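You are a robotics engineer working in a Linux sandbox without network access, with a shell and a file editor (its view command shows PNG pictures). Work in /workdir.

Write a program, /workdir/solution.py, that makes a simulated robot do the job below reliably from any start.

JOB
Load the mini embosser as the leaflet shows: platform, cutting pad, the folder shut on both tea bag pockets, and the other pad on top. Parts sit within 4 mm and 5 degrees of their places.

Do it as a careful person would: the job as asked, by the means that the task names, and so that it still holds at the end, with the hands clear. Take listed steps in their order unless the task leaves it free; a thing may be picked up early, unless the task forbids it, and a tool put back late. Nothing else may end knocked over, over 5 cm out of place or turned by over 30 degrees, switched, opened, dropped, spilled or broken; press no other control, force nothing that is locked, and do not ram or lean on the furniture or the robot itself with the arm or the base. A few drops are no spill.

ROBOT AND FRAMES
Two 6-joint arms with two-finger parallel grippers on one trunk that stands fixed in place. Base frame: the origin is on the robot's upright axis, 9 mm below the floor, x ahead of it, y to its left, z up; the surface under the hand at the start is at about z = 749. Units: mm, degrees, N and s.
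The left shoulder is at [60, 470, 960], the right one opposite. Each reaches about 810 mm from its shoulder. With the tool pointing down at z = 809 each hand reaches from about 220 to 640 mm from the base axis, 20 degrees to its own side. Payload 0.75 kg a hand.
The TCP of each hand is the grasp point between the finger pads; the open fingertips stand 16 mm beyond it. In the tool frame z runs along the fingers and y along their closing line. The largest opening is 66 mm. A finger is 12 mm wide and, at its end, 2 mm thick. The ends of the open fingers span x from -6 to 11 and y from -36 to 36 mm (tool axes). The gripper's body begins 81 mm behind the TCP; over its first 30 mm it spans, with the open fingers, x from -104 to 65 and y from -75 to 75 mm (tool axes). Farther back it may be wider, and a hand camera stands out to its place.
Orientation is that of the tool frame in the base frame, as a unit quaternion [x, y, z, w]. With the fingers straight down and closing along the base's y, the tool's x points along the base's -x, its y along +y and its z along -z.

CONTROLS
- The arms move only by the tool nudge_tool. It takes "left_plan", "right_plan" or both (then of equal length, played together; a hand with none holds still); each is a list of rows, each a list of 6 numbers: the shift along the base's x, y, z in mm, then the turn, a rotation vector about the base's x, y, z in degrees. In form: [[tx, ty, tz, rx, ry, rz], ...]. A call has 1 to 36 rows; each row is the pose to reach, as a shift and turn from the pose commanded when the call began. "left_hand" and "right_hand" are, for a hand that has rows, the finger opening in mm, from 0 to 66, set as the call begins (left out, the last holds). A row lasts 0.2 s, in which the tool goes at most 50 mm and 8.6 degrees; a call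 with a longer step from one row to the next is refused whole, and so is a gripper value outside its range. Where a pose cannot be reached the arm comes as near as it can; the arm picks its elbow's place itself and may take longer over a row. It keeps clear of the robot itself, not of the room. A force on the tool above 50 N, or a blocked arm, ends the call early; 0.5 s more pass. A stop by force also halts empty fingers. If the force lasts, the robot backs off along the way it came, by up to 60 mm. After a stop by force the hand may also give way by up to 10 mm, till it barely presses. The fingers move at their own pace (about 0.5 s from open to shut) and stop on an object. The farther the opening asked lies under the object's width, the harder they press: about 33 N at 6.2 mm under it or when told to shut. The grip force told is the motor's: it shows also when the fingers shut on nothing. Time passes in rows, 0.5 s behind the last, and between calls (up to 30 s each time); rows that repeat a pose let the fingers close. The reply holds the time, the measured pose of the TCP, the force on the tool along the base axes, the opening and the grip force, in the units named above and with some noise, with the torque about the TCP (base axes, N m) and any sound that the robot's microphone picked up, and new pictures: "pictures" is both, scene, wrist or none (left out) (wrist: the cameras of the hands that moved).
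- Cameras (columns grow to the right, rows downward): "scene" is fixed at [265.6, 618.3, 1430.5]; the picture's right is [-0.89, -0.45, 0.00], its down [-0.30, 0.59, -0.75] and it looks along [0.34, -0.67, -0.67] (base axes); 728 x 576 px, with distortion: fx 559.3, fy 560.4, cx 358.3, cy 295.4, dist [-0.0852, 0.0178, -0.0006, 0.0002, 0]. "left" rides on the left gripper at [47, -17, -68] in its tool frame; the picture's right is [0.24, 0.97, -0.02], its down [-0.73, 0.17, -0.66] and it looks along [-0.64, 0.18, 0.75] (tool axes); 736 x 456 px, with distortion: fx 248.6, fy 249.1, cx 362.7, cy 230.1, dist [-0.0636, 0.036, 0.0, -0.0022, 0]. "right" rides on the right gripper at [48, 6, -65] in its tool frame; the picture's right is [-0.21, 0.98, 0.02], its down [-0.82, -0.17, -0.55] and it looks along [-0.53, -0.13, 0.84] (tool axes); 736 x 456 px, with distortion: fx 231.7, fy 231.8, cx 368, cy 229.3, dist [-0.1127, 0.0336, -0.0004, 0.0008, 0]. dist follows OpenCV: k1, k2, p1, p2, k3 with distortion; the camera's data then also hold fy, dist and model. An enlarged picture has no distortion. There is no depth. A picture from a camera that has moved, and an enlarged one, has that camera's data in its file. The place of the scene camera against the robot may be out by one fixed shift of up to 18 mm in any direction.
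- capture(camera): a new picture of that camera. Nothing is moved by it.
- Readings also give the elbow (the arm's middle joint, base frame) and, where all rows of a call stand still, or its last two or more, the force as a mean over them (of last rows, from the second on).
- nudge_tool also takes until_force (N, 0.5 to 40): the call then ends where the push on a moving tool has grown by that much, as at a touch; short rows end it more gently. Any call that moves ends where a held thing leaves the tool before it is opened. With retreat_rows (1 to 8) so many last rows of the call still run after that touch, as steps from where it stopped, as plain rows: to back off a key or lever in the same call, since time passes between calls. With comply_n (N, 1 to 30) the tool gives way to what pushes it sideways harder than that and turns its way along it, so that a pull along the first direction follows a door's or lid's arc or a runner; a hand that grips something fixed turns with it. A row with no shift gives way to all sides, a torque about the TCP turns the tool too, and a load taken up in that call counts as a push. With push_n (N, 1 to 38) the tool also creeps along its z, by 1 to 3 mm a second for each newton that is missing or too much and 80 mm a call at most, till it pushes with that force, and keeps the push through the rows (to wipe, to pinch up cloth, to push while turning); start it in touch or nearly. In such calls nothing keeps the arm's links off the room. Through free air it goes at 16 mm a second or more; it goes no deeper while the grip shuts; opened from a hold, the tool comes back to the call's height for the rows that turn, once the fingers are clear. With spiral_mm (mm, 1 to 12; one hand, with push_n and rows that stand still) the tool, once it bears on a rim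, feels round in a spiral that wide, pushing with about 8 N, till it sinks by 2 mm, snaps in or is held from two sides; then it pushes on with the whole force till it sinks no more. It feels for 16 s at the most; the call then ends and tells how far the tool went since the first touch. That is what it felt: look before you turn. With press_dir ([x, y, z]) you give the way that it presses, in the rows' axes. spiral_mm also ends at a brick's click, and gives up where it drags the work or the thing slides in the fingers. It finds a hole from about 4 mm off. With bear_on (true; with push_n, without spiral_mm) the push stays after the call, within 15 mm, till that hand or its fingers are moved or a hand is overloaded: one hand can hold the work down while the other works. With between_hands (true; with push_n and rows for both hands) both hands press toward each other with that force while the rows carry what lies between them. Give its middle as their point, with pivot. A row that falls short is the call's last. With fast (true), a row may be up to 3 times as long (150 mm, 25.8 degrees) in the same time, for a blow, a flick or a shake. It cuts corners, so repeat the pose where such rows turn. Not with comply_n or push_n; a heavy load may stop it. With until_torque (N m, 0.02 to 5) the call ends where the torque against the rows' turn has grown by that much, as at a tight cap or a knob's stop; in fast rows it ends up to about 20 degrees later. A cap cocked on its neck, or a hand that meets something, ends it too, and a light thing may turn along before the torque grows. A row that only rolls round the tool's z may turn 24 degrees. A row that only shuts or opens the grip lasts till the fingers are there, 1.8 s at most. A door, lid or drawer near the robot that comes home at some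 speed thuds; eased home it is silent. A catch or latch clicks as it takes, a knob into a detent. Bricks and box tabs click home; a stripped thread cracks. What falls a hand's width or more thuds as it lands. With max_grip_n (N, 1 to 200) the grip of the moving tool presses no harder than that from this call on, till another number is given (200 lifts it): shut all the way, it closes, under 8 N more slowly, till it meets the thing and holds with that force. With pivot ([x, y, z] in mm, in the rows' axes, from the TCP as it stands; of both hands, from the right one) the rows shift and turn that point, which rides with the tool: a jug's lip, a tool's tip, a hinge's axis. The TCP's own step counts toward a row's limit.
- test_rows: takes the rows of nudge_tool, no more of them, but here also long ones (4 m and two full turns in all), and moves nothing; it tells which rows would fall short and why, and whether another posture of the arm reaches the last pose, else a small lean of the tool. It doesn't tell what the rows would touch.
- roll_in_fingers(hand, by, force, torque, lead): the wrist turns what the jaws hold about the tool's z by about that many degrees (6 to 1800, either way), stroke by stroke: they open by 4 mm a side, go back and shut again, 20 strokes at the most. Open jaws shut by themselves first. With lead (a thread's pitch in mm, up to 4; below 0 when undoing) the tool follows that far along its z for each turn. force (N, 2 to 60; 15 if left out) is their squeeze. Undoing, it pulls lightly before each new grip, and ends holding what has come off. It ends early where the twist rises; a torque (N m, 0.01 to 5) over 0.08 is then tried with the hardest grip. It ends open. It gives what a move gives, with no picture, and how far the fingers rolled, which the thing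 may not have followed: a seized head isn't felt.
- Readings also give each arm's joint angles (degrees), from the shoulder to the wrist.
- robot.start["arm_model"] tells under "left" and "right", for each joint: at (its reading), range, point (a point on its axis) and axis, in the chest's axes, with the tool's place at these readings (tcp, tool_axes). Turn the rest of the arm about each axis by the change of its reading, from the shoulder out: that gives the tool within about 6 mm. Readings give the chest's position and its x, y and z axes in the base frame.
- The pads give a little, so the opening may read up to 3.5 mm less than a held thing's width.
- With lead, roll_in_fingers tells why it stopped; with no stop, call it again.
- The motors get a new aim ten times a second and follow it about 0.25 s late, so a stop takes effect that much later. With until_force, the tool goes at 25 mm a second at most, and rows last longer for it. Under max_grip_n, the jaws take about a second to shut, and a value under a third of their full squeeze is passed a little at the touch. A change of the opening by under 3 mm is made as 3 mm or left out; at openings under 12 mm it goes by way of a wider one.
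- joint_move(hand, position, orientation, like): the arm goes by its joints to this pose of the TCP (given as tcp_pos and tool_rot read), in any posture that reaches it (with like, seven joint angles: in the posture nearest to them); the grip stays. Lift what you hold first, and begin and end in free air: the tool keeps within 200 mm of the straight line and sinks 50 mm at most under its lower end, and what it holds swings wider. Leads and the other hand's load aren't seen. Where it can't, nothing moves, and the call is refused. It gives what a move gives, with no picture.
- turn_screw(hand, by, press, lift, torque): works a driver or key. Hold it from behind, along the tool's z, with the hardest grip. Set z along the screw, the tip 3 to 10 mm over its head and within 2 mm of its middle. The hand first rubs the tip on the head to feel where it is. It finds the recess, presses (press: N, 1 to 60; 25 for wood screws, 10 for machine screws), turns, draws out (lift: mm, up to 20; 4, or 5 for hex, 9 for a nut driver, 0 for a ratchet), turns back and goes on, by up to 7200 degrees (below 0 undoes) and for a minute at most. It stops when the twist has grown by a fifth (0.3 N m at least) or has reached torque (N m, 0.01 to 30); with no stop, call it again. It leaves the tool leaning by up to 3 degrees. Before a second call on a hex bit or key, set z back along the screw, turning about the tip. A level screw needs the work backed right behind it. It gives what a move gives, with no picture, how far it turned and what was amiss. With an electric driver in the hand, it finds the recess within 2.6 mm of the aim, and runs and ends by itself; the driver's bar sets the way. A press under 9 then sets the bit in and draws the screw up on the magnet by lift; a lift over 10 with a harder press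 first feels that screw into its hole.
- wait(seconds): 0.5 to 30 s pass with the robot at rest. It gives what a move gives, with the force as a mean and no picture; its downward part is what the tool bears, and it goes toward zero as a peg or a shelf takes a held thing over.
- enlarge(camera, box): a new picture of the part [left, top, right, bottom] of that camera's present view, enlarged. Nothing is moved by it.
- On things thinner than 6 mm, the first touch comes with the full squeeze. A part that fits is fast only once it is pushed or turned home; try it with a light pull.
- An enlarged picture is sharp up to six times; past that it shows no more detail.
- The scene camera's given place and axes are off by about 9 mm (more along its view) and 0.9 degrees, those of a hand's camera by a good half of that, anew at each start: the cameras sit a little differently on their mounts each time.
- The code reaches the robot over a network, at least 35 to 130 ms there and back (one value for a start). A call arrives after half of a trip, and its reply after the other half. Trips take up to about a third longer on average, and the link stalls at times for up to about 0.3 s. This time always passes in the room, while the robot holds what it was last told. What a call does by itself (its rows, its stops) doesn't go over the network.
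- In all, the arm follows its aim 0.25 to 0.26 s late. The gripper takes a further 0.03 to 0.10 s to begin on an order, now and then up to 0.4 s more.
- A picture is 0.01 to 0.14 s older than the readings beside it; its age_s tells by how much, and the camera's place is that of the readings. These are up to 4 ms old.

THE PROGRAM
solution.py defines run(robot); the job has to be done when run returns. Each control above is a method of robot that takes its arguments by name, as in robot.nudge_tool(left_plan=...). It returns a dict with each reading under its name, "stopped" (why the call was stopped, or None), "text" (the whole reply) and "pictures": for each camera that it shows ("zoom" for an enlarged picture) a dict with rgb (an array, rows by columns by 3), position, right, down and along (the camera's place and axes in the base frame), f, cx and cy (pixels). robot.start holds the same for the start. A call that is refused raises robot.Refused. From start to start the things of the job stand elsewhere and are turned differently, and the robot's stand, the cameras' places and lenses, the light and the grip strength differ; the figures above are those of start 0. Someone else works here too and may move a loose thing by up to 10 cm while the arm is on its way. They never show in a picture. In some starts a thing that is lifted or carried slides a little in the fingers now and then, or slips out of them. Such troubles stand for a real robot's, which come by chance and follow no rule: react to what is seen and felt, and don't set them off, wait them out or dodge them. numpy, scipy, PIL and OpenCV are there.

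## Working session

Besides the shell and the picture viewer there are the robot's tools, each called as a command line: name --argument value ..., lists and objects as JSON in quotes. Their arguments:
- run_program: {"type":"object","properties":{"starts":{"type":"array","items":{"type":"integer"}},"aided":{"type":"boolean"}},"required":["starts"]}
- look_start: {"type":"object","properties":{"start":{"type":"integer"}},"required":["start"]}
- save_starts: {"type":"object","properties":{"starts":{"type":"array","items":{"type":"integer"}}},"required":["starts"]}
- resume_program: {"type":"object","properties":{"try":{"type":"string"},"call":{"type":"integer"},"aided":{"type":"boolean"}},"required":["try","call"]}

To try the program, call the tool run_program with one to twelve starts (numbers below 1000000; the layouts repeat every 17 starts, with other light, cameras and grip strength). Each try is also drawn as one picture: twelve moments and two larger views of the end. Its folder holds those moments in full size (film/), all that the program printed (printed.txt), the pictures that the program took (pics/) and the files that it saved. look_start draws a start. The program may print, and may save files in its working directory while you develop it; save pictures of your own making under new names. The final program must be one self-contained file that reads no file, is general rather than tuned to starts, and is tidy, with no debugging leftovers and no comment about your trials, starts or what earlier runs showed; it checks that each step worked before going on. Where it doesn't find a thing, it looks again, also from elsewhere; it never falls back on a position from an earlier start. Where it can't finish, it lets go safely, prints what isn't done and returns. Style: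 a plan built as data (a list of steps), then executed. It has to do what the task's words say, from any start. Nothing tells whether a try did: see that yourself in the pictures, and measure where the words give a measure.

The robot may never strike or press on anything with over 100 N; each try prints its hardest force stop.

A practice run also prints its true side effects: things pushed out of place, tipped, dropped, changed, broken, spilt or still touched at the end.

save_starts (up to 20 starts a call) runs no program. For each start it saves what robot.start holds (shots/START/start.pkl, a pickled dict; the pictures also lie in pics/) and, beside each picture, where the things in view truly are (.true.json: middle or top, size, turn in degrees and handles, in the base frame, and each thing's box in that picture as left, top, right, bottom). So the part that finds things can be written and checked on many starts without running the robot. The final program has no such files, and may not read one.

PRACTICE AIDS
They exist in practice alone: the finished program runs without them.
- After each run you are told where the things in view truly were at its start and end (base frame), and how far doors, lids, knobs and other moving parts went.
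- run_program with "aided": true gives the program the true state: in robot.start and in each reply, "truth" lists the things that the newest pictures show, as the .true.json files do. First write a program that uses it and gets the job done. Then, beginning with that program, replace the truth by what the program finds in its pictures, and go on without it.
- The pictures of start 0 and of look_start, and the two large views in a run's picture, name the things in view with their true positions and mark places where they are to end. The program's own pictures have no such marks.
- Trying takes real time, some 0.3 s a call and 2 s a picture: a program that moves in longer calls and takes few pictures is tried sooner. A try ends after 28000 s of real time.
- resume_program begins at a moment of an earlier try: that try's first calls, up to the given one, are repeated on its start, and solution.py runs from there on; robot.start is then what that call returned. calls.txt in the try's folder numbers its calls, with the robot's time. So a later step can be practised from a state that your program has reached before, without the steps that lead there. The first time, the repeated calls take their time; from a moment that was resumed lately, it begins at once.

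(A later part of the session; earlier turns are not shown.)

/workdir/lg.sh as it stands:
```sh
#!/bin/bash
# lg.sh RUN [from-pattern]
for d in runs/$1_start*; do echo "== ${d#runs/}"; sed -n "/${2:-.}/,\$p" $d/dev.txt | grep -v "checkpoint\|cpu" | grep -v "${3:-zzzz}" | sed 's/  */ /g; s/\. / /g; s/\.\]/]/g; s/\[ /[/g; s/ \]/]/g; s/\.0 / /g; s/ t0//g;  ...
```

```bash
cd /workdir && cat lq.sh; ls runs | tail -15; cat t_g3.py | head -40
```

```text
#!/bin/bash
# very compact log
./lg.sh $1 "${2:-.}" "pinch \|hand \[\|took\|scooped\|measured \[\|heard: thud\|CHECK [a-z]* None" | sed 's/CHECK //; s/ T\[[^]]* 7[6-9]\] t/ f/; s/stopped in row [0-9]* //; s/; the commanded.*//; s/ [45][0-9]\.[0-9]\]/]/; s/ [345][0-9]\]/]/g; s/PRINT [^:]*: /P /' | cut -c1-90 | tr '\n' '|' | sed 's/==/\n==/g'; echo
083_start109
084_start107
085_start100
086_start102
086_start103
086_start104
086_start105
086_start108
086_start111
086_start112
086_start113
086_start114
086_start115
086_start116
086_start117
from dev import *
V,d=load_views(sys.argv[1]);a,b=map(int,sys.argv[2:4]);B=inv(board_of(d['start']['truth']));last=None
for c,n,r in d['replies']:
    if a<=c<=b and 'right_tcp_pos' in r:
        s=sorted([(round(carry(B,t['centre'])[2])+.001*carry(B,t['centre'])[0],'%s(%.0f %.0f %s)'%(t['name'].split()[-1][:3],*(carry(B,t['centre'])[:2]-(15,75)),round(wrap(t['yaw']-yaw_of(inv(B)),180)) if 'yaw' in t else t.get('now'))) for t in r['truth'] if any(k in t['name'] for k in('pad','pocket','folder')) and carry(B,t['centre'])[2]>40])
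        s=[x[1] for x in s]
        if s!=last: print(c,carry(B,r['right_tcp_pos']).round()-(15,75,0),r['right_opening'],*s)
        last=s
```

```bash
cd /workdir && cat src/j_carry.py
```

```text
# ---------------------------------------------------------------- laying a part that is held by its edges

class Grip(NamedTuple):
    """How the right hand takes a part by its long edges and lets it go again."""
    along: float        # from the part's middle toward the wrist
    depth: float        # of the fingers' heels under its top
    bite: float         # the least depth with which it is carried over the embosser
    leans: tuple
    before: float       # the openings to come with, to hold with and to let go with
    shut: float
    after: float
    force: float        # the least squeeze that shows it held
    sag: float          # of its ends, when it hangs in the fingers
    drop: float         # how high it is let go at the least
    rolls: tuple        # how far it may be tipped toward the robot then
    throw: tuple        # how far it glides on, along and across, and turns as it falls flat
    askew: tuple = (0, -4, 4)       # how far the hand may be tipped against it when taking it
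    aside: tuple = (0,)     # and how far off its middle, so that the closing jaws push it over


GRIPS = {PLATFORM: Grip(7, 7.5, 4, (42, 30, 15), WIDE_OPEN, 50, WIDE_OPEN, 10, 4, 1, (0, 4, 8, 12), (-.4, -.3, 0),
                        (0, 4, -4, 8, -8)),
         PAD: Grip(4, 11, 2, (42, 30), WIDE_OPEN, 57.2, WIDE_OPEN, .8, 10, 5, (0, 4, 8, 12, 16), (-.9, -.2, 0)),
         POCKET: Grip(2, 6, 4, (35, 42, 27, 20, 10), 54, 42.2, 47, 0, 0, 3, (30, 34), (.3, 2.7, 0),
                      (0, 6, -6), (0, 4, -4, 8, -8))}
CLEARANCE = 2.5     # of the fingers' heels over what lies under a part as it is let go
LIGHTLY, FIRMLY = 3.5, 6.5      # how far under a surface the fingers aim to rest on it
BACK_OFF = pose((0, 0, -23))
SQUASH = 4.5        # the most that the jaws read under the width of a part that they hold


def grasp(grip, lean):
    """The tip's pose in the part's frame."""
    return tip_pose((grip.along * lean / grip.leans[0], 0, -grip.depth), 0, lean) @ inv(pose(HEEL))


def tipped(kind, frame, roll):
    """A part's pose tipped up about its near edge."""
    return frame @ pose((0, -kind.width / 2, 0), rot((roll, 0, 0))) @ pose((0, kind.width / 2, 0))


def overlap(kind, frame, other_kind, other, margin):
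    points = carry(inv(other) @ frame, lattice(kind.length / 2, kind.width / 2, 2))[..., :2]
    return bool((np.abs(points) < (other_kind.length / 2 + margin, other_kind.width / 2 + margin)).all(-1).any())


def covered(kind, frame, boxes, margin):
    """Those of the boxes that a part reaches over."""
    points = carry(levelled(frame, STICK_TOP / 2), lattice(kind.length / 2, kind.width / 2, 2))
    return {box for box in boxes if inside(points, box, margin).any()}


def way_to_stack(kind, lying, end):
    """A part's poses from the board: lifted, level beside the embosser, and over its end."""
    grip = GRIPS[kind]
    aside = (165, 0) if lying[0, 3] > 110 and lying[1, 3] > 20 else (25, -105)
    height = grip.drop + grip.sag + 8
    lift = end[2, 3] + height - lying[2, 3] if covered(kind, lying, EMBOSSER, 30) else 20 + grip.sag
    return shifted(lying, z=lift), shifted(levelled(end), *aside, height), shifted(end, 8, z=height)


def free_spots(bench, kind, lying):
    """Where a part may be set down on the board, its stands first."""
    others = [(other, frame) for other, frames in bench.loose.items() for frame in frames
              if other is not kind or norm(between(frame, lying)[:2]) > 30]
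    stands = [flat(u, v, STICK_TOP + kind.thickness) for u, v, _, _ in STANDS.get(kind.name, ())]
    bare = [flat(u, v, kind.thickness) for u, v in ((255, 80), (55, -25), (-120, -55), (220, -48), (255, 120))]
    spots = sorted(stands, key=lambda stand: norm(between(stand, lying)[:2]))
    spots += [spot for spot in bare if not covered(kind, spot, STICKS, 5)]
    return [spot for spot in spots if not any(overlap(kind, spot, other, frame, 10) for other, frame in others)]


def choose_way(bench, kind, lying, place):
    """The grasp, the tip's pose for it and where the part is let go.

    If no grasp serves at both ends, that is a free spot on the board where it can be taken anew.
    None if it cannot be taken at all.
    """
    arm, grip = bench.right, GRIPS[kind]

    def fits(tip, rise):
        return bench.fits(arm, tip) and arm.posture(shifted(tip, z=rise)) is not None

    short = place @ inv(flat(*grip.throw[:2], 0, grip.throw[2]))
    direct = [(lean, tipped(kind, short, roll)) for roll, lean in product(grip.rolls, grip.leans)]
    by_a_spot = [(lean, spot) for spot in free_spots(bench, kind, lying) for lean in (0, -12)]
    for askew, aside, (lean, end) in (way for ends in (direct, by_a_spot) for way in product(grip.askew, grip.aside, ends)):
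        held = grasp(grip, lean)
        first = lying @ pose(held[:3, 3] + (0, aside, 0), rot((askew, 0, 0)) @ held[:3, :3])
        bite = max(lying[2, 3], kind.thickness) - bench.floor_under(kind, lying, first, 1.5)
        if bite < (grip.bite if lean > 0 else min(grip.bite, kind.thickness)) or bench.grazes_embosser(first, grip.before):
            continue
        if (lean <= 0 or abs(yaw_of(lying)) < 100) and fits(first, 35) and fits(end @ held, grip.drop + 10):
            if lean <= 0 or arm.can_pass(first, *(stop @ held for stop in way_to_stack(kind, lying, end))):
                return held, first, end
    return None


def seen_again(views, kind, frame):
    """A part's pose bettered by these views, the last of which has to show it still there."""
    loose = 3 * (tilt_of(frame) > 4)
    by_all, agreement = fit_part(views, kind, frame, (1.5, 1.5, 2.5, loose, loose, 1.5, 1), (12, 7, 4, 3))
    for guess in (by_all, frame) if agreement > .6 else (frame,):
        now, score = fit_part(views[-1:], kind, guess, (3, 3, .7, 0, 0, 3, 1 + loose), edges=2)
        if score > .5 and guess is by_all and norm(between(guess, now)) < 1.5:
            return by_all
    if score < .5:
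        raise Trouble(f"the {kind.name} is no longer where it was")
    del views[:-1]
    return now


def holds(arm, kind):
    return kind.width - SQUASH < arm.opening < kind.width + 2 and abs(arm.squeeze) >= GRIPS[kind].force


def check_grip(arm, kind):
    if not holds(arm, kind):
        raise Trouble(f"the fingers do not hold the {kind.name}")


def take(bench, kind, lying, views, held, first):
    """Grips a part, looking at it again on the way down; gives the grasp as it came out, the last view and the part in it."""
    arm, grip = bench.right, GRIPS[kind]
    aim = inv(lying) @ first
    opening = min(grip.before + 2 * abs(aim[1, 3]), WIDE_OPEN)
    bench.travel(arm, shifted(first, z=35), grip=opening)
    for height in (grip.depth + 16, grip.depth + 5):
        arm.move(shifted(lying @ aim, z=height), step=10)
        if height < grip.depth + 10:
            arm.settle(shifted(lying @ aim, z=height), (2, 1, 2))
        view = arm.look()
        if views:
            views.append(view)
            lying = seen_again(views, kind, lying)
    goal = lying @ aim
    floor = bench.floor_under(kind, lying, goal, -.5)
    goal = shifted(goal, z=max(0, floor - carry(goal, HEEL)[2]))
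    arm.move(goal, step=5)
    for overrun in (1.2, 1.2, 3, 3, 3):
        arm.settle(goal, (2, 1, .7), tries=4)
        arm.jaws(grip.shut)
        if holds(arm, kind) and arm.opening > grip.shut - overrun:
            break
        arm.jaws(opening)
    if arm.opening < grip.shut - .7:
        arm.jaws(arm.opening)       # else the jaws would open again by their least step
    check_grip(arm, kind)
    bench.holder = arm, shifted(arm.tip, z=grip.depth + 1), kind.width - SQUASH
    return shifted(held, *between(aim, inv(lying) @ arm.tip)[:3] * (1, 0, 1)), (view, lying)


def in_hand(arm, view, kind, held, seen):
    """The grasp as the view shows it, after any slide in the fingers."""
    check_grip(arm, kind)
    slid = slid_by(kind, *seen, view, view.tip @ inv(held)) if kind.opacity == 1 else 0.0
    if slid is None and kind is POCKET:
        raise Trouble("the pocket is not in the hand")
    return shifted(held, -(slid or 0.0))


def lay(bench, step, lying=None):
    """Brings a part to its place, from the board or from where it lies amiss on the stack."""
    arm, kind, grip, views = bench.right, step.kind, GRIPS[step.kind], []
    if lying is None:
        lying, views = bench.find(arm, kind)
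    for _ in range(3):
        way = choose_way(bench, kind, lying, step.place)
        if way is not None or not views:
            break
        drag_clear(bench, kind, lying)
        lying, views = bench.find(arm, kind)
    if way is None and views:
        raise Trouble(f"the {kind.name} lies where it cannot be taken")
    if way is None:
        return slide(bench, step, lying)
    (held, seen), end = take(bench, kind, lying, views, *way[:2]), way[2]
    onto_stack = bench.near_embosser(end)
    lifted, beside, over = way_to_stack(kind, arm.tip @ inv(held), end)
    if not views:
        arm.move(shifted(arm.tip, z=6 + grip.sag), step=6)
    elif onto_stack:
        for stop in (lifted, beside):
            held = in_hand(arm, arm.move(stop @ held, step=15, look=True), kind, held, seen)
        arm.move(over @ held, step=12)
    else:
        height = bench.highest(lying, end, kind.length / 2 + 20) + kind.thickness + grip.sag + 8
        held = in_hand(arm, arm.move(shifted(arm.tip, z=height - lying[2, 3]), step=15, look=True), kind, held, seen)
        arm.swing(shifted(end @ held, z=height - end[2, 3]))
    depth = -carry(held, HEEL)[2]       # a tipped part glides down the near finger by that much
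    goal = shifted(end @ held, v=(grip.depth - depth) * end[2, 1], z=max(grip.drop, CLEARANCE + depth - kind.thickness))
    arm.move(shifted(goal, z=7), step=10)
    arm.settle(shifted(goal, z=7), (2, .8, 2), tries=4)
    slid = between(held, in_hand(arm, arm.look(), kind, held, seen))
    goal = moved(goal, slid * (norm(slid) > 1))
    arm.move(goal, step=5)
    arm.settle(goal, tries=4, spare=1)
    arm.jaws(grip.after)
    bench.holder = None
    arm.draw_back(8, -tilt_of(end) / 2, 25)
    if not onto_stack:
        bench.loose[kind][0] = end
        lay(bench, step)


def push(bench, kind, ways, opening):
    """Pushes a part slowly by its edge. Each way gives the tip's poses above the part, beside it and at the end."""
    arm = bench.right
    above, beside, end = first_of(poses for poses in ways if arm.can_pass(*poses))
    bench.travel(arm, above, grip=opening, look=True)
    arm.settle(above, (2, 1, 3), tries=2)
    arm.move(beside, step=8)
    arm.settle(beside, (2, 1, .1 * kind.thickness + .25))
    arm.move(end, step=1.5)
    if between(arm.tip, end) @ unit(between(beside, end)) > .4:
        arm.move(end, step=1.5)
    arm.move(beside, step=3)
    arm.draw_back(8, 0, 25)


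def push_across(bench, kind, lying, way, along):
    """Pushes a flat part sideways at one point of its length, with the other finger over or beside the stack."""
    side, depth = -np.sign(way), .7 * kind.thickness
    opening, near_rolls, far_rolls = (30, (30, 38), ()) if bench.flap_up else (WIDE_OPEN, (16, 24), (-6, 0, 4, 8, 12))
    other_is_clear = carry(inv(bench.bed) @ lying, (along, 0, 0))[1] < BED_V + 3

    def at(v, z, lean, roll):
        heel = lying @ tip_pose((along, side * kind.width / 2 + v, z), 0, lean, roll)
        return heel @ inv(shifted(pose(HEEL), v=side * opening / 2))

    ways = ((at(3 * side, 20, lean, roll + 4), at(3 * side, -depth, lean, roll), at(way, -depth, lean, roll))
            for roll, lean in product(far_rolls if side > 0 else near_rolls, (42, 30, 50))
            if side * roll <= 0 or other_is_clear)
    push(bench, kind, ways, opening)


def push_inward(bench, kind, lying, way):
    """Pushes a flat part toward the housing with the slanting ends of the shut fingers."""
    depth = .7 * kind.thickness

    def at(u, z, lean, roll):
        return lying @ tip_pose((kind.length / 2 + depth / np.tan(np.radians(lean)) + u, 0, z), 0, lean, roll) @ inv(pose(HEEL))

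    ways = ((at(4, 20, lean, roll + 4), at(4, -depth, lean, roll), at(way, -depth, lean, roll))
            for roll, lean in product((0, 6, 12), (42, 50)) if way < 0 and not bench.flap_up)
    push(bench, kind, ways, 0)


def push_home(bench, kind, lying, place):
    """Pushes a part toward its place as far as pushes can; gives where the fingers have left it, or None.

    Pushed sideways a third of its length from the middle, it turns about the opposite point.
    """
    way, left = .85 * between(lying, place), None
    pushes = [(push_inward, (way[0],), way * (1, 0, 0, 0, 0, 0))]
    for along in (kind.length / 3, -kind.length / 3):
        far = way[1] + along * np.radians(way[5])
        pushes.append((push_across, (far, along), np.array([0, far / 2, 0, 0, 0, np.degrees(far / 2 / along)])))
    for one_push, (far, *where), effect in pushes:
        if abs(far) > .55:
            with suppress(OutOfReach):
                one_push(bench, kind, lying, far, *where)
                left = lying = moved(lying, effect)
    return left


def drag(bench, arm, lying, way, press=FIRMLY):
    """Slides a flat part by that way with the fingertips resting on its middle."""
    yaws = (-75, -30, 0, 30, 55) if arm is bench.right else (180, 150, 210, 120)
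    holds = (tip_pose(lying[:3, 3], yaw, lean) @ inv(pose(HEEL)) for yaw, lean in product(yaws, (30, 42)))
    hold = first_of(hold for hold in holds if all(bench.fits(arm, end) and not bench.grazes_embosser(end, 20)
                                                  for end in (hold, shifted(hold, *way), shifted(hold @ BACK_OFF, z=5))))
    bench.travel(arm, shifted(hold @ BACK_OFF, z=5), grip=12)
    arm.move(shifted(hold, z=4), step=8)
    arm.settle(shifted(hold, z=4), (3, 3, 1.2))
    above = arm.tip
    for depth in (press, press + 1.5, press + 3):
        arm.press(shifted(hold, *between(hold, above)[:2], -depth))
        if arm.tip[2, 3] < hold[2, 3] + .6:
            break
    goal = aim = shifted(arm.tip, *between(arm.tip, above)[:2] / 2 + way, -depth)
    for attempt in range(6):
        arm.press(aim)
        miss = between(arm.tip, goal)[:2]
        aim = shifted(aim, *.6 * miss)
        if norm(miss) < .6 + .15 * attempt or norm(between(goal, aim)) > 14:
            break
    arm.move(shifted(arm.tip, z=6), shifted(arm.tip @ BACK_OFF, z=5), step=6)


def slide(bench, step, lying):
    """Pushes a part to its place by its edges where that serves, as dragging it may take along what lies under it."""
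    way = between(lying, step.place)
    outward, across, turn = way[[0, 1, 5]] / step.leeway
    if outward > max(abs(across), abs(turn)) or abs(way[1]) > 6 or push_home(bench, step.kind, lying, step.place) is None:
        drag(bench, bench.right, lying, way[:2], LIGHTLY)


def drag_clear(bench, kind, lying):
    """Slides a part that cannot be taken away from the embosser, or else toward the hand's side of the board."""
    spot = lying[:2, 3]
    away = spot - (np.clip(spot[0], *BED_ENDS), BED_V)
    if norm(away) > 130 or spot[1] > BED_V:
        away = np.subtract((220, 60) if spot[1] > BED_V else (120, -50), spot)
    under = covered(kind, lying, STICKS + EMBOSSER, -2)
    ways = (far * rot((0, 0, side * turn))[:2, :2] @ unit(away)
            for turn, far, side in product(range(0, 181, 30), (35, 22), (1, -1)))
    way = first_of(way for way in ways
                   if all(covered(kind, shifted(lying, *way * share), STICKS + EMBOSSER, 0) <= under for share in (.5, 1)))
    drag(bench, bench.right, lying, way)
    bench.loose[kind][0] = shifted(levelled(lying, kind.thickness if tilt_of(lying) > 6 else None), *way)


def square_up(bench, step):
    """Lines the layers up between the jaws.

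    Each finger first pushes slowly from its side, as a knock would make the pockets slide in the folder.
    """
    arm, edge, platform = bench.right, PLATFORM.width / 2 + .7, bench.bed @ PLATFORM_PLACE

    def way(along, least_roll, lean):
        depth = least_roll / 3 - 1.7
        heels = ((16, -1, -edge - 9, 25), (16, -1, -edge - 9, -1.5), (16, -1, -edge, -1.5),
                 *((least_roll, 1, v, depth) for v in (WIDE_OPEN - edge, edge, WIDE_OPEN / 2)))
        return [platform @ tip_pose((along, v, z), 0, lean, roll) @ inv(shifted(pose(HEEL), v=side * WIDE_OPEN / 2))
                for roll, side, v, z in heels]

    choice = first_of(choice for choice in product((0, 15, 30), (0, 4, 8), (42, 50)) if arm.can_pass(*way(*choice)))
    above, beside, *pushes, centred = way(*choice)
    bench.travel(arm, above, grip=WIDE_OPEN, look=True)
    arm.move(beside, step=8)
    arm.settle(beside, (3, 1, 1), tries=4)
    arm.move(*pushes, centred, step=3, turn=2.5)
    arm.settle(centred, (3, .7, 1))
    arm.jaws(PLATFORM.width + .2 + choice[1] / 4, max_grip_n=SOFT_GRIP)     # jaws that are rolled would pinch the stack
    arm.jaws(WIDE_OPEN, max_grip_n=FULL_GRIP)
    arm.draw_back(8, -choice[1] / 2, 30)
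```

```bash
cd /workdir && cat lg.sh; ./lq.sh 086 | grep -A1 "start11[246]" | cut -c1-2500
```

```text
#!/bin/bash
# lg.sh RUN [from-pattern]
for d in runs/$1_start*; do echo "== ${d#runs/}"; sed -n "/${2:-.}/,\$p" $d/dev.txt | grep -v "checkpoint\|cpu" | grep -v "${3:-zzzz}" | sed 's/  */ /g; s/\. / /g; s/\.\]/]/g; s/\[ /[/g; s/ \]/]/g; s/\.0 / /g; s/ t0//g; s/cutting //g; s/ end .*//; s/TRUE/T/g' | cut -c1-140; done
== 086_start112|[28] slid [-234 -119.2 14] 170.8 [-4 26] T[-238 -88 14] 171 |[81] platform [14.5 74.3] 0 T[16 74] 0 |[111] pad [15.5 75] 0.8 T[17 76] 0 |[160] folder [16.7 78] 4.4 T[18 78] 5 f 79.1 |[182] pocket [-16.1 79.1] 2.4 T[-15 79] 2 f 79.2 |[203] pocket [47.1 77.4] -1.6 T[48 76] -2 f 79.2 |[216] shut folder [15.3 79.8] 2.9 T[16 82] 1 |[231] slid|[235] shut folder [15.8 76.3] 2.9 T[16 79] 1 |[250] shut folder [14.9 73.2] -0.1 T[16 76] -1 |[250] misfit [0 -0.7 -3.2] 1.22 0.62|[256] pushed 44 2.6|[258] misfit [0 0.4 -2.2] 1.07 0.71|[264] pushed 44 1.1|[266] misfit [0 0.9 -1.4] 0.94 0.71|[297] pad [14 74.5] 0 T[15 74] 0 T[16 77] -1 |
== 086_start113|[28] slid [-233.3 -121.3 14.4] -170.8 [-8 28] T[-241 -90 14] -171 |[78] platform [15 76.1] 0.1 T[15 75] 0 |[100] pad [14 75.5] 0 T[15 74] 0 |[144] folder [15 74.6] 0 T[15 74] 0 f 90 |[165] pocket [-14.4 74.1] 2.8 T[-15 73] 2 f 90 |[187] pocket [46.7 75.1] 2.3 T[47 75] 2 f 90 |[199] shut folder [13.5 76.4] -1.5 T[14 76] -2 |[212] shut folder [14 75.8] -0.8 T[14 74] -1 |[212] misfit [0 1.3 0.5] 0.46 0.3|[233] pad [15.5 75] 0 T[16 74] 0 T[14 74] -1 |
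== 086_start114|[62] platform [16.1 75.8] -0.1 T[16 76] 0 |[78] P the fingers do not hold the pad|[88] pad None T[219 3 12] -1 |[109] pad [14 75.5] 0 T[15 75] 0 |[150] folder [15 76.4] -0.4 T[16 76] 0 f 86.8 |[174] pocket [-17.5 75.9] 0.1 T[-17 76] 0 f 86.8 |[196] pocket [44.9 74.4] 1.5 T[45 74] 1 f 86.8 |[209] shut folder [14.5 79.2] -1.9 T[16 79] -1 |[224] P the layers squared up; the pockets trimmed to their places; the o|
== 086_start115|[70] platform [16.2 75.5] 0.1 T[17 75] 0 |[94] pad [14.5 75.5] -0.8 T[15 75] -1 |[130] folder [15.4 76.1] 0.4 T[16 75] 0 f 92 |[151] pocket [-14.9 75.6] 1.6 T[-15 75] 1 f 92 |[173] pocket [47.4 75.4] 0.3 T[48 75] 0 f 92 |[187] shut folder [13.9 78.3] -1.9 T[15 78] -3 |[198] shut folder [13.4 78.8] -1.9 T[14 76] -2 |[198] misfit [0 2.4 -2.1] 1.33 0.49|[205] pushed 44 -0.7|[213] pushed -44 -3.5|[215] misfit [0 0.8 -0.7] 0.75 0.55|[229] pushed -44 -1.2|[231] misfit [0 -0.1 0] 0.48 0.46|[253] pad [15.5 76] 0 T[16 75] 0 T[15 74] 0 |
== 086_start116|[29] slid [-229.6 -125.8 14.8] -165.1 [-14] T[-243 -93 13] -164 |[79] platform [15.8 74.6] 0.1 T[15 74] 0 |[105] pad [17 75] -0.8 T[11 75] 0 |[144] folder [14.6 75.5] 0.4 T[9 74] 0 f 92.2 |[219] P no pocket is to be seen|[227] P the inner pocket in the folder; the outer pocket in the folder; the folder |
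== 086_start117|[27] slid [-232.7 -127.2 14.2] -164.9 [-11] T[-240 -96 13] -165 |[37] slid [-239.4 -100.7 13.8] -164.9 [-5 11] T[-243 -88 13] -165 |[53] slid|[66] slid|[77] slid|[79] P the platform lies where it cannot be taken|[133] platform [14.8 76.1] 0.1 T[15 76] 0 |[162] pad [14 75.5] 0 T[15 75] 0 |[208] folder [15.4 76.1] 0.4 T[15 75] 0 f 90.5 |[229] pocket [-19 76.6] 3.6 T[-19 76] 3 f 90.5 |[255] pocket [43.9 75.7] 2.9 T[44 75] 3 f 90.5 |[267] shut folder [15.4 75.9] 0.4 T[15 75] 0 |[280] shut folder [15.9 75.9] 0.4 T[16 75] 0 |[280] misfit [0 1.8 1.1] 0.75 0.58|[287] pushed 44 -2.2|[297] pushed -44 -0.8|[299] misfit [0 0.7 1.1] 0.73 0.6|[307] pushed 44 -1.3|[309] misfit [0 -0.2 0.1] 0.69 0.69|[330] pad [15 75.5] 0.8 T[15 75] 0 T[16 73] -1 |
```

```bash
cd /workdir && python3 t_g3.py 086_start112 100 400 | tail -40
```

```text
154 [ 46.  16. 106.] 1.0 pad(2 1 0) fol(-0 0 0) fla(-0 22 94.1)
155 [ 48.  15. 100.] 1.0 pad(2 -0 0) fol(1 -3 0) fla(1 20 89.3)
156 [48. 16. 92.] 1.0 pad(2 -0 0) fol(1 -1 0) fla(1 22 79.8)
157 [48. 16. 93.] 16.0 pad(2 -0 0) fol(0 -2 0) fla(1 22 78.7)
158 [ 15.  22. 114.] 16.0 pad(2 -0 0) fol(3 3 5) fla(0 28 79.1)
159 [ 52.  16. 141.] 16.0 pad(2 -0 0) fol(3 3 5) fla(1 27 79.1)
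171 [   3. -114.   79.] 42.0 pad(2 -0 0) fol(3 3 5) poc(-7 -112 2) fla(1 27 79.1)
172 [-17. -12.  78.] 42.0 pad(2 -0 0) fol(3 3 5) fla(1 27 79.1) poc(-26 -9 3)
173 [-25. -15.  79.] 42.0 pad(2 -0 0) fol(3 3 5) fla(1 27 79.1) poc(-34 -12 3)
174 [-25. -11.  80.] 42.0 pad(2 -0 0) fol(3 3 5) fla(1 27 79.1) poc(-34 -8 2)
175 [-24. -13.  78.] 42.0 pad(2 -0 0) fol(3 3 5) poc(-32 -9 2) fla(1 27 79.1)
177 [-23. -12.  75.] 42.0 pad(2 -0 0) fol(3 3 5) poc(-32 -8 2) fla(1 27 79.1)
178 [-21. -12.  73.] 42.0 pad(2 -0 0) fol(3 3 5) poc(-29 -10 3) fla(1 27 79.1)
179 [-20. -13.  71.] 47.0 pad(2 -0 0) fol(3 3 5) poc(-30 4 2) fla(1 28 79.2)
180 [-12. -28.  96.] 47.0 pad(2 -0 0) fol(3 3 5) poc(-30 4 2) fla(1 27 79.2)
193 [  65. -112.   77.] 42.0 pad(2 -0 0) fol(3 3 5) poc(-30 4 2) poc(54 -109 1) fla(1 27 79.2)
194 [ 47. -11.  72.] 42.0 pad(2 -0 0) fol(3 3 5) poc(-30 4 2) poc(40 -7 1) fla(1 27 79.2)
195 [ 40. -10.  81.] 42.0 pad(2 -0 0) fol(3 3 5) poc(-30 4 2) fla(1 27 79.2) poc(33 -6 1)
197 [ 40. -10.  75.] 42.0 pad(2 -0 0) fol(3 3 5) poc(-30 4 2) poc(32 -6 0) fla(1 27 79.2)
198 [ 39. -11.  72.] 42.0 pad(2 -0 0) fol(3 3 5) poc(-30 4 2) poc(32 -7 1) fla(1 27 79.2)
199 [ 39. -11.  74.] 42.0 pad(2 -0 0) fol(3 3 5) poc(-30 4 2) poc(31 -6 1) fla(1 27 79.2)
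200 [ 40. -11.  73.] 47.2 pad(2 -0 0) fol(3 3 5) poc(-30 4 2) poc(33 1 -2) fla(1 27 79.2)
211 [-10.  22. 106.] 16.0 pad(2 -0 0) fol(2 6 3) poc(-31 5 1) poc(31 2 -5) fla(0 30 79.5)
212 [-10. -27.  76.] 16.0 pad(2 -0 0) fol(1 7 1) poc(-32 7 0) poc(31 3 -6) fla(1 7 -0.0)
227 [ 3. -2. 67.] 12.2 pad(2 -0 0) fol(1 6 1) poc(-32 6 0) poc(31 2 -6) fla(1 6 -0.0)
228 [ 1. -3. 67.] 12.2 pad(2 -0 0) fol(-0 4 1) poc(-33 4 0) poc(30 0 -6) fla(-0 4 -0.0)
229 [ 2. -3. 67.] 12.2 pad(2 -0 0) fol(0 5 1) poc(-33 4 0) poc(30 0 -6) fla(0 5 -0.0)
230 [ 2. -4. 67.] 12.2 pad(2 -0 0) fol(1 4 1) poc(-32 4 0) poc(31 0 -6) fla(1 4 -0.0)
231 [  5. -15.  92.] 12.2 pad(2 -0 0) fol(1 4 1) poc(-31 4 0) poc(31 -1 -6) fla(1 4 -0.0)
243 [37. -3. 52.] 66.0 pad(2 -0 0) fol(1 2 0) poc(-32 3 -2) poc(30 -3 -8) fla(1 2 -0.0)
246 [38. -5. 49.] 60.6 pad(2 -0 0) fol(1 1 -1) poc(-32 2 -2) poc(30 -5 -8) fla(1 1 -0.0)
247 [38. -4. 49.] 65.6 pad(2 -0 0) fol(1 1 -1) poc(-32 2 -2) poc(30 -5 -9) fla(1 1 -0.0)
254 [49. -3. 68.] 65.6 pad(2 -0 0) fol(1 1 -1) poc(-32 2 -2) poc(29 -4 -7) fla(1 1 -0.0)
262 [49. -1. 68.] 65.6 pad(2 -0 0) fol(1 2 -1) poc(-32 3 -1) poc(29 -3 -6) fla(1 2 -0.0)
287 [ 217. -180.   44.] 55.6 pad(205 -177 1) pad(2 -0 0) fol(1 2 -1) poc(-32 3 -1) poc(29 -3 -6) fla(1 2 -0.0)
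288 [  40. -109.   88.] 55.6 pad(2 -0 0) fol(1 2 -1) poc(-32 3 -1) poc(29 -3 -6) fla(1 2 -0.0) pad(25 -106 0)
289 [19. -3. 85.] 55.6 pad(2 -0 0) fol(1 2 -1) poc(-32 3 -1) poc(29 -3 -6) fla(1 2 -0.0) pad(7 -1 0)
290 [14. -3. 79.] 55.6 pad(2 -0 0) fol(1 2 -1) poc(-32 3 -1) poc(29 -3 -6) fla(1 2 -0.0) pad(2 -0 0)
292 [13. -4. 69.] 55.6 pad(2 -0 0) fol(1 2 -1) poc(-32 3 -1) poc(29 -3 -6) fla(1 2 -0.0) pad(0 -2 0)
293 [12. -4. 72.] 55.6 pad(2 -0 0) fol(1 2 -1) poc(-32 3 -1) poc(29 -3 -6) fla(1 2 -0.0) pad(-0 -1 0)
```

```bash
cd /workdir && python3 t_g3.py 086_start114 190 240 | tail -30; echo; python3 t_g3.py 086_start116 95 230 | tail -40
```

```text
190 [45. -9. 83.] 42.2 pad(1 9 -8) fol(1 1 0) poc(-32 1 0) fla(1 29 86.8) poc(30 -7 0)
192 [ 44. -10.  77.] 42.2 pad(1 9 -8) fol(1 1 0) poc(-32 1 0) poc(29 -8 1) fla(1 29 86.8)
193 [ 44. -11.  76.] 47.3 pad(1 9 -8) fol(1 1 0) poc(-32 1 0) poc(30 -1 1) fla(1 29 86.8)
203 [ -5. -24.  75.] 16.0 pad(1 9 -8) fol(1 1 0) poc(-33 1 0) poc(29 -1 1) fla(1 2 15.5)
204 [ -5. -25.  75.] 16.0 pad(1 9 -8) fol(1 1 0) poc(-33 2 -1) poc(29 -1 1) fla(1 3 14.0)
205 [ -4. -23.  76.] 16.0 pad(1 9 -8) fol(1 3 -1) poc(-33 4 -1) poc(29 1 0) fla(1 4 15.1)
206 [ -4. -41.  74.] 16.0 pad(1 9 -8) fol(1 4 -1) poc(-33 5 -2) poc(29 1 0) fla(1 4 -0.0)
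214 [ 9.  2. 60.] 66.0 pad(1 8 -8) fol(1 3 -1) poc(-33 4 -2) poc(29 1 0) fla(1 3 -0.0)
216 [ 9.  2. 58.] 66.0 pad(1 9 -7) poc(-34 7 -1) fol(0 6 -1) fla(0 7 -0.0) poc(29 4 1)
217 [ 9.  2. 58.] 66.0 pad(1 8 -7) poc(-34 11 -1) fol(0 5 0) poc(29 11 -1) fla(0 6 -0.0)
218 [ 8.  2. 60.] 66.0 pad(1 7 -8) fol(1 3 -1) poc(-34 9 -2) poc(28 9 -2) fla(-0 3 -0.0)
219 [10.  1. 56.] 66.0 pad(2 15 -5) poc(-36 21 -6) poc(31 19 3) fol(2 11 0) fla(2 14 -0.0)
220 [11.  1. 56.] 62.7 poc(-40 33 -30) poc(37 24 14) pad(3 14 -5) fol(3 11 0) fla(3 14 -0.0)
221 [12.  1. 55.] 66.0 poc(40 35 36) poc(-39 32 -29) pad(3 16 -5) fol(4 12 0) fla(3 15 -0.0)
222 [20. -3. 76.] 66.0 pad(6 6 -8) fol(7 0 0) poc(-36 33 -42) poc(44 34 50) fla(7 0 -0.0)

95 [ 226. -163.   47.] 57.8
96 [ 43. -90.  84.] 57.8 pad(23 -103 0)
97 [21. 11. 86.] 57.8 pad(2 0 0)
98 [16. 11. 78.] 57.8 pad(-3 -0 0)
100 [15. 11. 72.] 57.8 pad(-4 -0 0)
116 [ 167. -142.  190.] 65.9 pad(-4 -0 0) fla(-231 -214 180.0) fol(-246 -162 22)
117 [ 167. -142.  190.] 65.9 pad(-4 -0 0) fla(-71 -154 180.0) fol(-128 -155 -77)
122 [ -46. -152.  144.] 40.0 pad(-4 -0 0) fla(-71 -154 180.0) fol(-128 -155 -76)
123 [ -46. -152.  144.] 1.1 pad(-4 -0 0) fla(-71 -154 179.9) fol(-128 -154 -77)
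124 [ -46. -152.  144.] 1.1 pad(-4 -0 0) fla(-71 -153 180.0) fol(-128 -154 -77)
127 [   4. -154.  171.] 1.1 pad(-4 -0 0) fla(-22 -156 180.0) fol(-79 -156 -76)
128 [ -10. -127.  169.] 1.1 pad(-4 -0 0) fol(-55 -143 56) fla(-49 -168 121.4)
129 [ -24. -106.  171.] 1.1 pad(-4 -0 0) fol(-75 -163 9) fla(-77 -135 180.0)
130 [ -27. -102.  171.] 1.1 pad(-4 -0 0) fol(-78 -167 2) fla(-81 -127 180.0)
131 [ -30. -103.  126.] 1.1 pad(-4 -0 0) fol(-80 -170 2) fla(-84 -130 180.0)
135 [  71. -125.  152.] 1.1 pad(-4 -0 0) fol(10 -135 0) fla(11 -138 180.0)
136 [ 64. -48. 128.] 1.1 pad(-4 -0 0) fol(3 -58 0) fla(4 -61 180.0)
137 [ 59.  -3. 162.] 1.1 pad(-4 -0 0) fol(-0 -22 0) fla(-0 -14 157.1)
138 [ 56.  42. 122.] 1.1 pad(-4 -0 0) fol(-4 5 0) fla(-4 32 104.5)
139 [ 57.  41. 116.] 1.1 pad(-4 -0 0) fol(-4 2 0) fla(-4 30 98.3)
140 [ 56.  39. 108.] 1.1 pad(-4 -0 0) fol(-5 -1 0) fla(-5 28 89.4)
141 [ 55.  40. 109.] 1.1 pad(-4 -0 0) fol(-5 -1 0) fla(-5 29 91.0)
142 [ 55.  40. 110.] 15.9 pad(-4 -0 0) fol(-6 -1 0) fla(-6 31 92.2)
156 [  -5. -120.   88.] 42.1 pad(-4 -0 0) fol(-6 -1 0) poc(-11 -124 -6) fla(-6 31 92.2)
157 [-17. -20.  80.] 42.1 pad(-4 -0 0) fol(-6 -1 0) poc(-29 -20 -7) fla(-6 31 92.2)
158 [-23. -22.  86.] 42.1 pad(-4 -0 0) fol(-6 -1 0) poc(-35 -22 -7) fla(-6 31 92.2)
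159 [-24. -19.  87.] 42.1 pad(-4 -0 0) fol(-6 -1 0) poc(-36 -19 -7) fla(-6 31 92.2)
160 [-26. -20.  86.] 42.1 pad(-4 -0 0) fol(-6 -1 0) poc(-37 -19 -7) fla(-6 31 92.2)
162 [-25. -21.  79.] 42.1 pad(-4 -0 0) fol(-6 -1 0) poc(-37 -20 -7) fla(-6 31 92.2)
163 [-25. -21.  79.] 47.2 pad(-4 -0 0) fol(-6 -1 0) poc(-36 -13 -8) fla(-6 31 92.2)
184 [ 59. -98.  84.] 41.9 pad(-4 -0 0) fol(-6 -1 0) poc(-36 -13 -8) poc(40 -109 -5) fla(-6 31 92.2)
185 [47.  1. 84.] 41.9 pad(-4 -0 0) fol(-6 -1 0) poc(-36 -13 -8) fla(-6 31 92.2) poc(19 -8 -5)
186 [39.  3. 87.] 41.9 pad(-4 -0 0) fol(-6 -1 0) poc(-36 -13 -8) fla(-6 31 92.2) poc(12 -7 -6)
187 [38.  2. 88.] 41.9 pad(-4 -0 0) fol(-6 -1 0) poc(-36 -13 -8) fla(-6 31 92.2) poc(11 -8 -5)
189 [39.  2. 81.] 41.9 pad(-4 -0 0) fol(-6 -1 0) poc(-36 -13 -8) poc(11 -8 -5) fla(-6 31 92.2)
190 [41.  2. 80.] 41.9 pad(-4 -0 0) fol(-6 -1 0) poc(-36 -13 -8) poc(14 -8 -5) fla(-6 31 92.2)
191 [41.  1. 79.] 41.9 pad(-4 -0 0) fol(-6 -1 0) poc(-36 -13 -8) poc(14 -9 -6) fla(-6 31 92.2)
192 [40.  2. 81.] 41.9 pad(-4 -0 0) fol(-6 -1 0) poc(-36 -13 -8) poc(12 -8 -5) fla(-6 31 92.2)
193 [39.  3. 82.] 47.0 pad(-4 -0 0) fol(-6 -1 0) poc(-36 -13 -8) poc(13 3 -7) fla(-6 31 92.2)
```

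```bash
cd /workdir && python3 t_g3.py 086_start114 100 175 | tail -32; cat runs/086_start116/dev.txt | cut -c1-200 | head -30; cat runs/086_start116/printed.txt | tail
```

```text
100 [219. -72.  44.] 58.0
101 [  40. -105.   72.] 58.0 pad(24 -106 0)
102 [21.  2. 76.] 58.0 pad(7 1 0)
103 [14.  1. 68.] 58.0 pad(-0 0 0)
120 [ 165. -145.  184.] 66.0 pad(-0 0 0) fol(-241 -191 3) fla(-240 -135 180.0)
121 [ 165. -145.  184.] 66.0 pad(-0 0 0) fol(-102 -187 1) fla(-98 -163 180.0)
122 [ 165. -145.  184.] 66.0 pad(-0 0 0) fol(-103 -189 1) fla(-98 -165 180.0)
126 [ -53. -158.  123.] 1.2 pad(-0 0 0) fol(-103 -189 0) fla(-98 -165 179.8)
127 [ -53. -158.  123.] 1.2 pad(-0 0 0) fol(-103 -190 1) fla(-98 -166 180.0)
130 [ -33. -113.  111.] 1.2 pad(-0 0 0) fol(-75 -164 1) fla(-76 -125 180.0)
139 [  60. -140.  141.] 1.2 pad(-0 0 0) fol(20 -136 0) fla(15 -140 180.0)
140 [ 53. -60. 116.] 1.2 fol(13 -56 0) pad(-0 0 0) fla(8 -59 180.0)
141 [ 49. -13. 148.] 1.2 pad(-0 0 0) fol(10 -22 0) fla(5 -12 155.7)
142 [ 46.  32. 108.] 1.2 pad(0 9 -8) fol(4 5 0) fla(1 33 94.1)
143 [ 45.  28. 102.] 1.2 pad(0 9 -8) fol(3 -0 -1) fla(1 29 87.0)
144 [ 43.  30. 101.] 1.2 pad(0 9 -8) fol(1 2 0) fla(-1 30 86.5)
145 [ 44.  30. 100.] 1.2 pad(0 9 -8) fol(1 1 0) fla(-1 30 86.1)
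146 [45. 28. 99.] 1.2 pad(1 9 -8) fol(2 -0 0) fla(0 28 86.4)
147 [45. 29. 98.] 1.2 pad(1 9 -8) fol(2 1 0) fla(0 29 86.6)
148 [46. 29. 98.] 16.2 pad(1 9 -8) fol(1 1 0) fla(1 29 86.8)
165 [   3. -109.   82.] 42.2 pad(1 9 -8) fol(1 1 0) poc(-8 -110 -1) fla(1 29 86.8)
166 [-16.  -8.  84.] 42.2 pad(1 9 -8) fol(1 1 0) fla(1 29 86.8) poc(-27 -7 1)
167 [-19.  -9.  82.] 42.2 pad(1 9 -8) fol(1 1 0) poc(-30 -7 0) fla(1 29 86.8)
169 [-20. -10.  76.] 42.2 pad(1 9 -8) fol(1 1 0) poc(-32 -8 0) fla(1 29 86.8)
170 [-21.  -9.  77.] 42.2 pad(1 9 -8) fol(1 1 0) poc(-33 -7 0) fla(1 29 86.8)
171 [-21.  -8.  78.] 47.3 pad(1 9 -8) fol(1 1 0) poc(-32 1 0) fla(1 29 86.8)
[29] slid [-229.6 -125.8   14.8] -165.1 t0 [-14.  31.] TRUE[-243.  -93.   13.] -164.0 t0 
[45] took platform [242.8 111.2  13.6] 175.9 t0 TRUE[242. 112.   7.] 176.0 t0  open 57.0 31.4 held [-4.76  0.   -7.74]
[46]  hand [-0.5  0.   0. ] droop 0 [241.5 115.1  33.1] 176.1 t1 TRUE[241. 116.  26.] 176.0 t1 
[50]  hand [0. 0. 0.] droop 0 [254.   80.6  22.6] -0.2 t0 TRUE[254.  81.  16.] 0.0 t0 
[65] took platform [254.5  80.6  13.3] -0.1 t0 TRUE[254.  82.   7.] 0.0 t0  open 57.0 31.8 held [ 3.28  0.   -3.79]
[66]  hand [0. 0. 0.] droop 0 [255.1  79.5  34.2] -0.6 t1 TRUE[255.  80.  28.] 0.0 t0 
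[67]  hand [0. 0. 0.] droop 0 [181.1  75.6  56.7] -0.1 t0 TRUE[181.  75.  50.] 0.0 t0 
[73]  hand [0. 0. 0.] droop 0 [16.4 75.1 51.4] -0.1 t1 TRUE[16. 74. 45.] 0.0 t0 
[79] CHECK platform [15.8 74.6 43.6] 0.1 t0 TRUE[15. 74. 37.] 0.0 t0   
[79] checkpoint step1
[94] took cutting pad [220.1 -99.9  12. ] 0.9 t0 TRUE[221. -98.  11.] 1.0 t0  open 57.8 3.0 held [ 0.19  0.   -7.77]
[95]  hand [0. 0. 0.] droop 0 [ 220.2 -100.7   40.8] 1.4 t1 TRUE[ 221. -100.   36.] 1.0 t0 
[96]  hand [0. 0. 0.] droop 0 [ 38.3 -27.1  72.9] -0.4 t1 TRUE[ 38. -28.  68.] 0.0 t1 
[99]  hand [0. 0. 0.] droop 0 [12.2 75.8 65.1] -0.0 t0 TRUE[12. 75. 61.] 0.0 t1 
[105] CHECK cutting pad [17.  75.  46.7] -0.8 t0 TRUE[11. 75. 45.] 0.0 t0   
[105] checkpoint step2
[116]  pinch left 1.1  TRUE[-216. -139.   66.]  t 180.0
[116] scooped [-243.5  -92.7   14.8] -163.8 t0 -> [-234.5  -89.4   81.1] -161.3 t25 TRUE[-231.  -87.   80.] -158.0 t25 
[118]  pinch left 1.1  TRUE[-56. -79.  86.]  t 180.0
[123]  pinch right 1.1 [-55.3 -79.2  93.6] -91.4 t79 TRUE[-56. -79.  86.]  t 179.9
[131]  pinch right 1.1 [-60.5 -53.2  99.8] 0.1 t45 TRUE[-69. -55.  98.]  t 180.0
[134] measured [ 8.8  0.6  0.   0.   0.  -2.6] [-68.9 -55.6  98.8] 1.9 t45 TRUE[-69. -55.  98.]  t 180.0
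[136]  pinch right 1.1 [ 26.7  15.1 103.7] 0.1 t93 TRUE[ 19.  14. 102.]  t 180.0
[141]  pinch right 1.1 [ 18.4 103.8  83.3] 0.4 t93 TRUE[ 10. 104.  82.]  t 91.0
[144] CHECK folder [14.6 75.5 48.7] 0.4 t0 TRUE[ 9. 74. 48.] 0.0 t0  TRUE[  9. 106.  78.]  t 92.2 
[144] checkpoint step3
[154] took pocket [ -94.4 -108.3   10.6] -7.9 t18 TRUE[ -94. -108.   13.] -8.0 t18  open 42.1 0.6 held [-4.18  0.   -4.34]
[155]  hand [-1.5  0.   0. ] droop 0 [ -91.5 -106.8   30.2] -7.8 t18 TRUE[ -93. -108.   32.] -8.0 t19 
[156]  hand [-0.5  0.   0. ] droop 0 [  6.5 -48.3  71.9] -6.2 t0 TRUE[  4. -49.  74.] -6.0 t2 
[161]  hand [0. 0. 0.] droop 0 [-20.3  57.7  75.2] -6.4 t30 TRUE[-22.  56.  77.] -7.0 t32 
```

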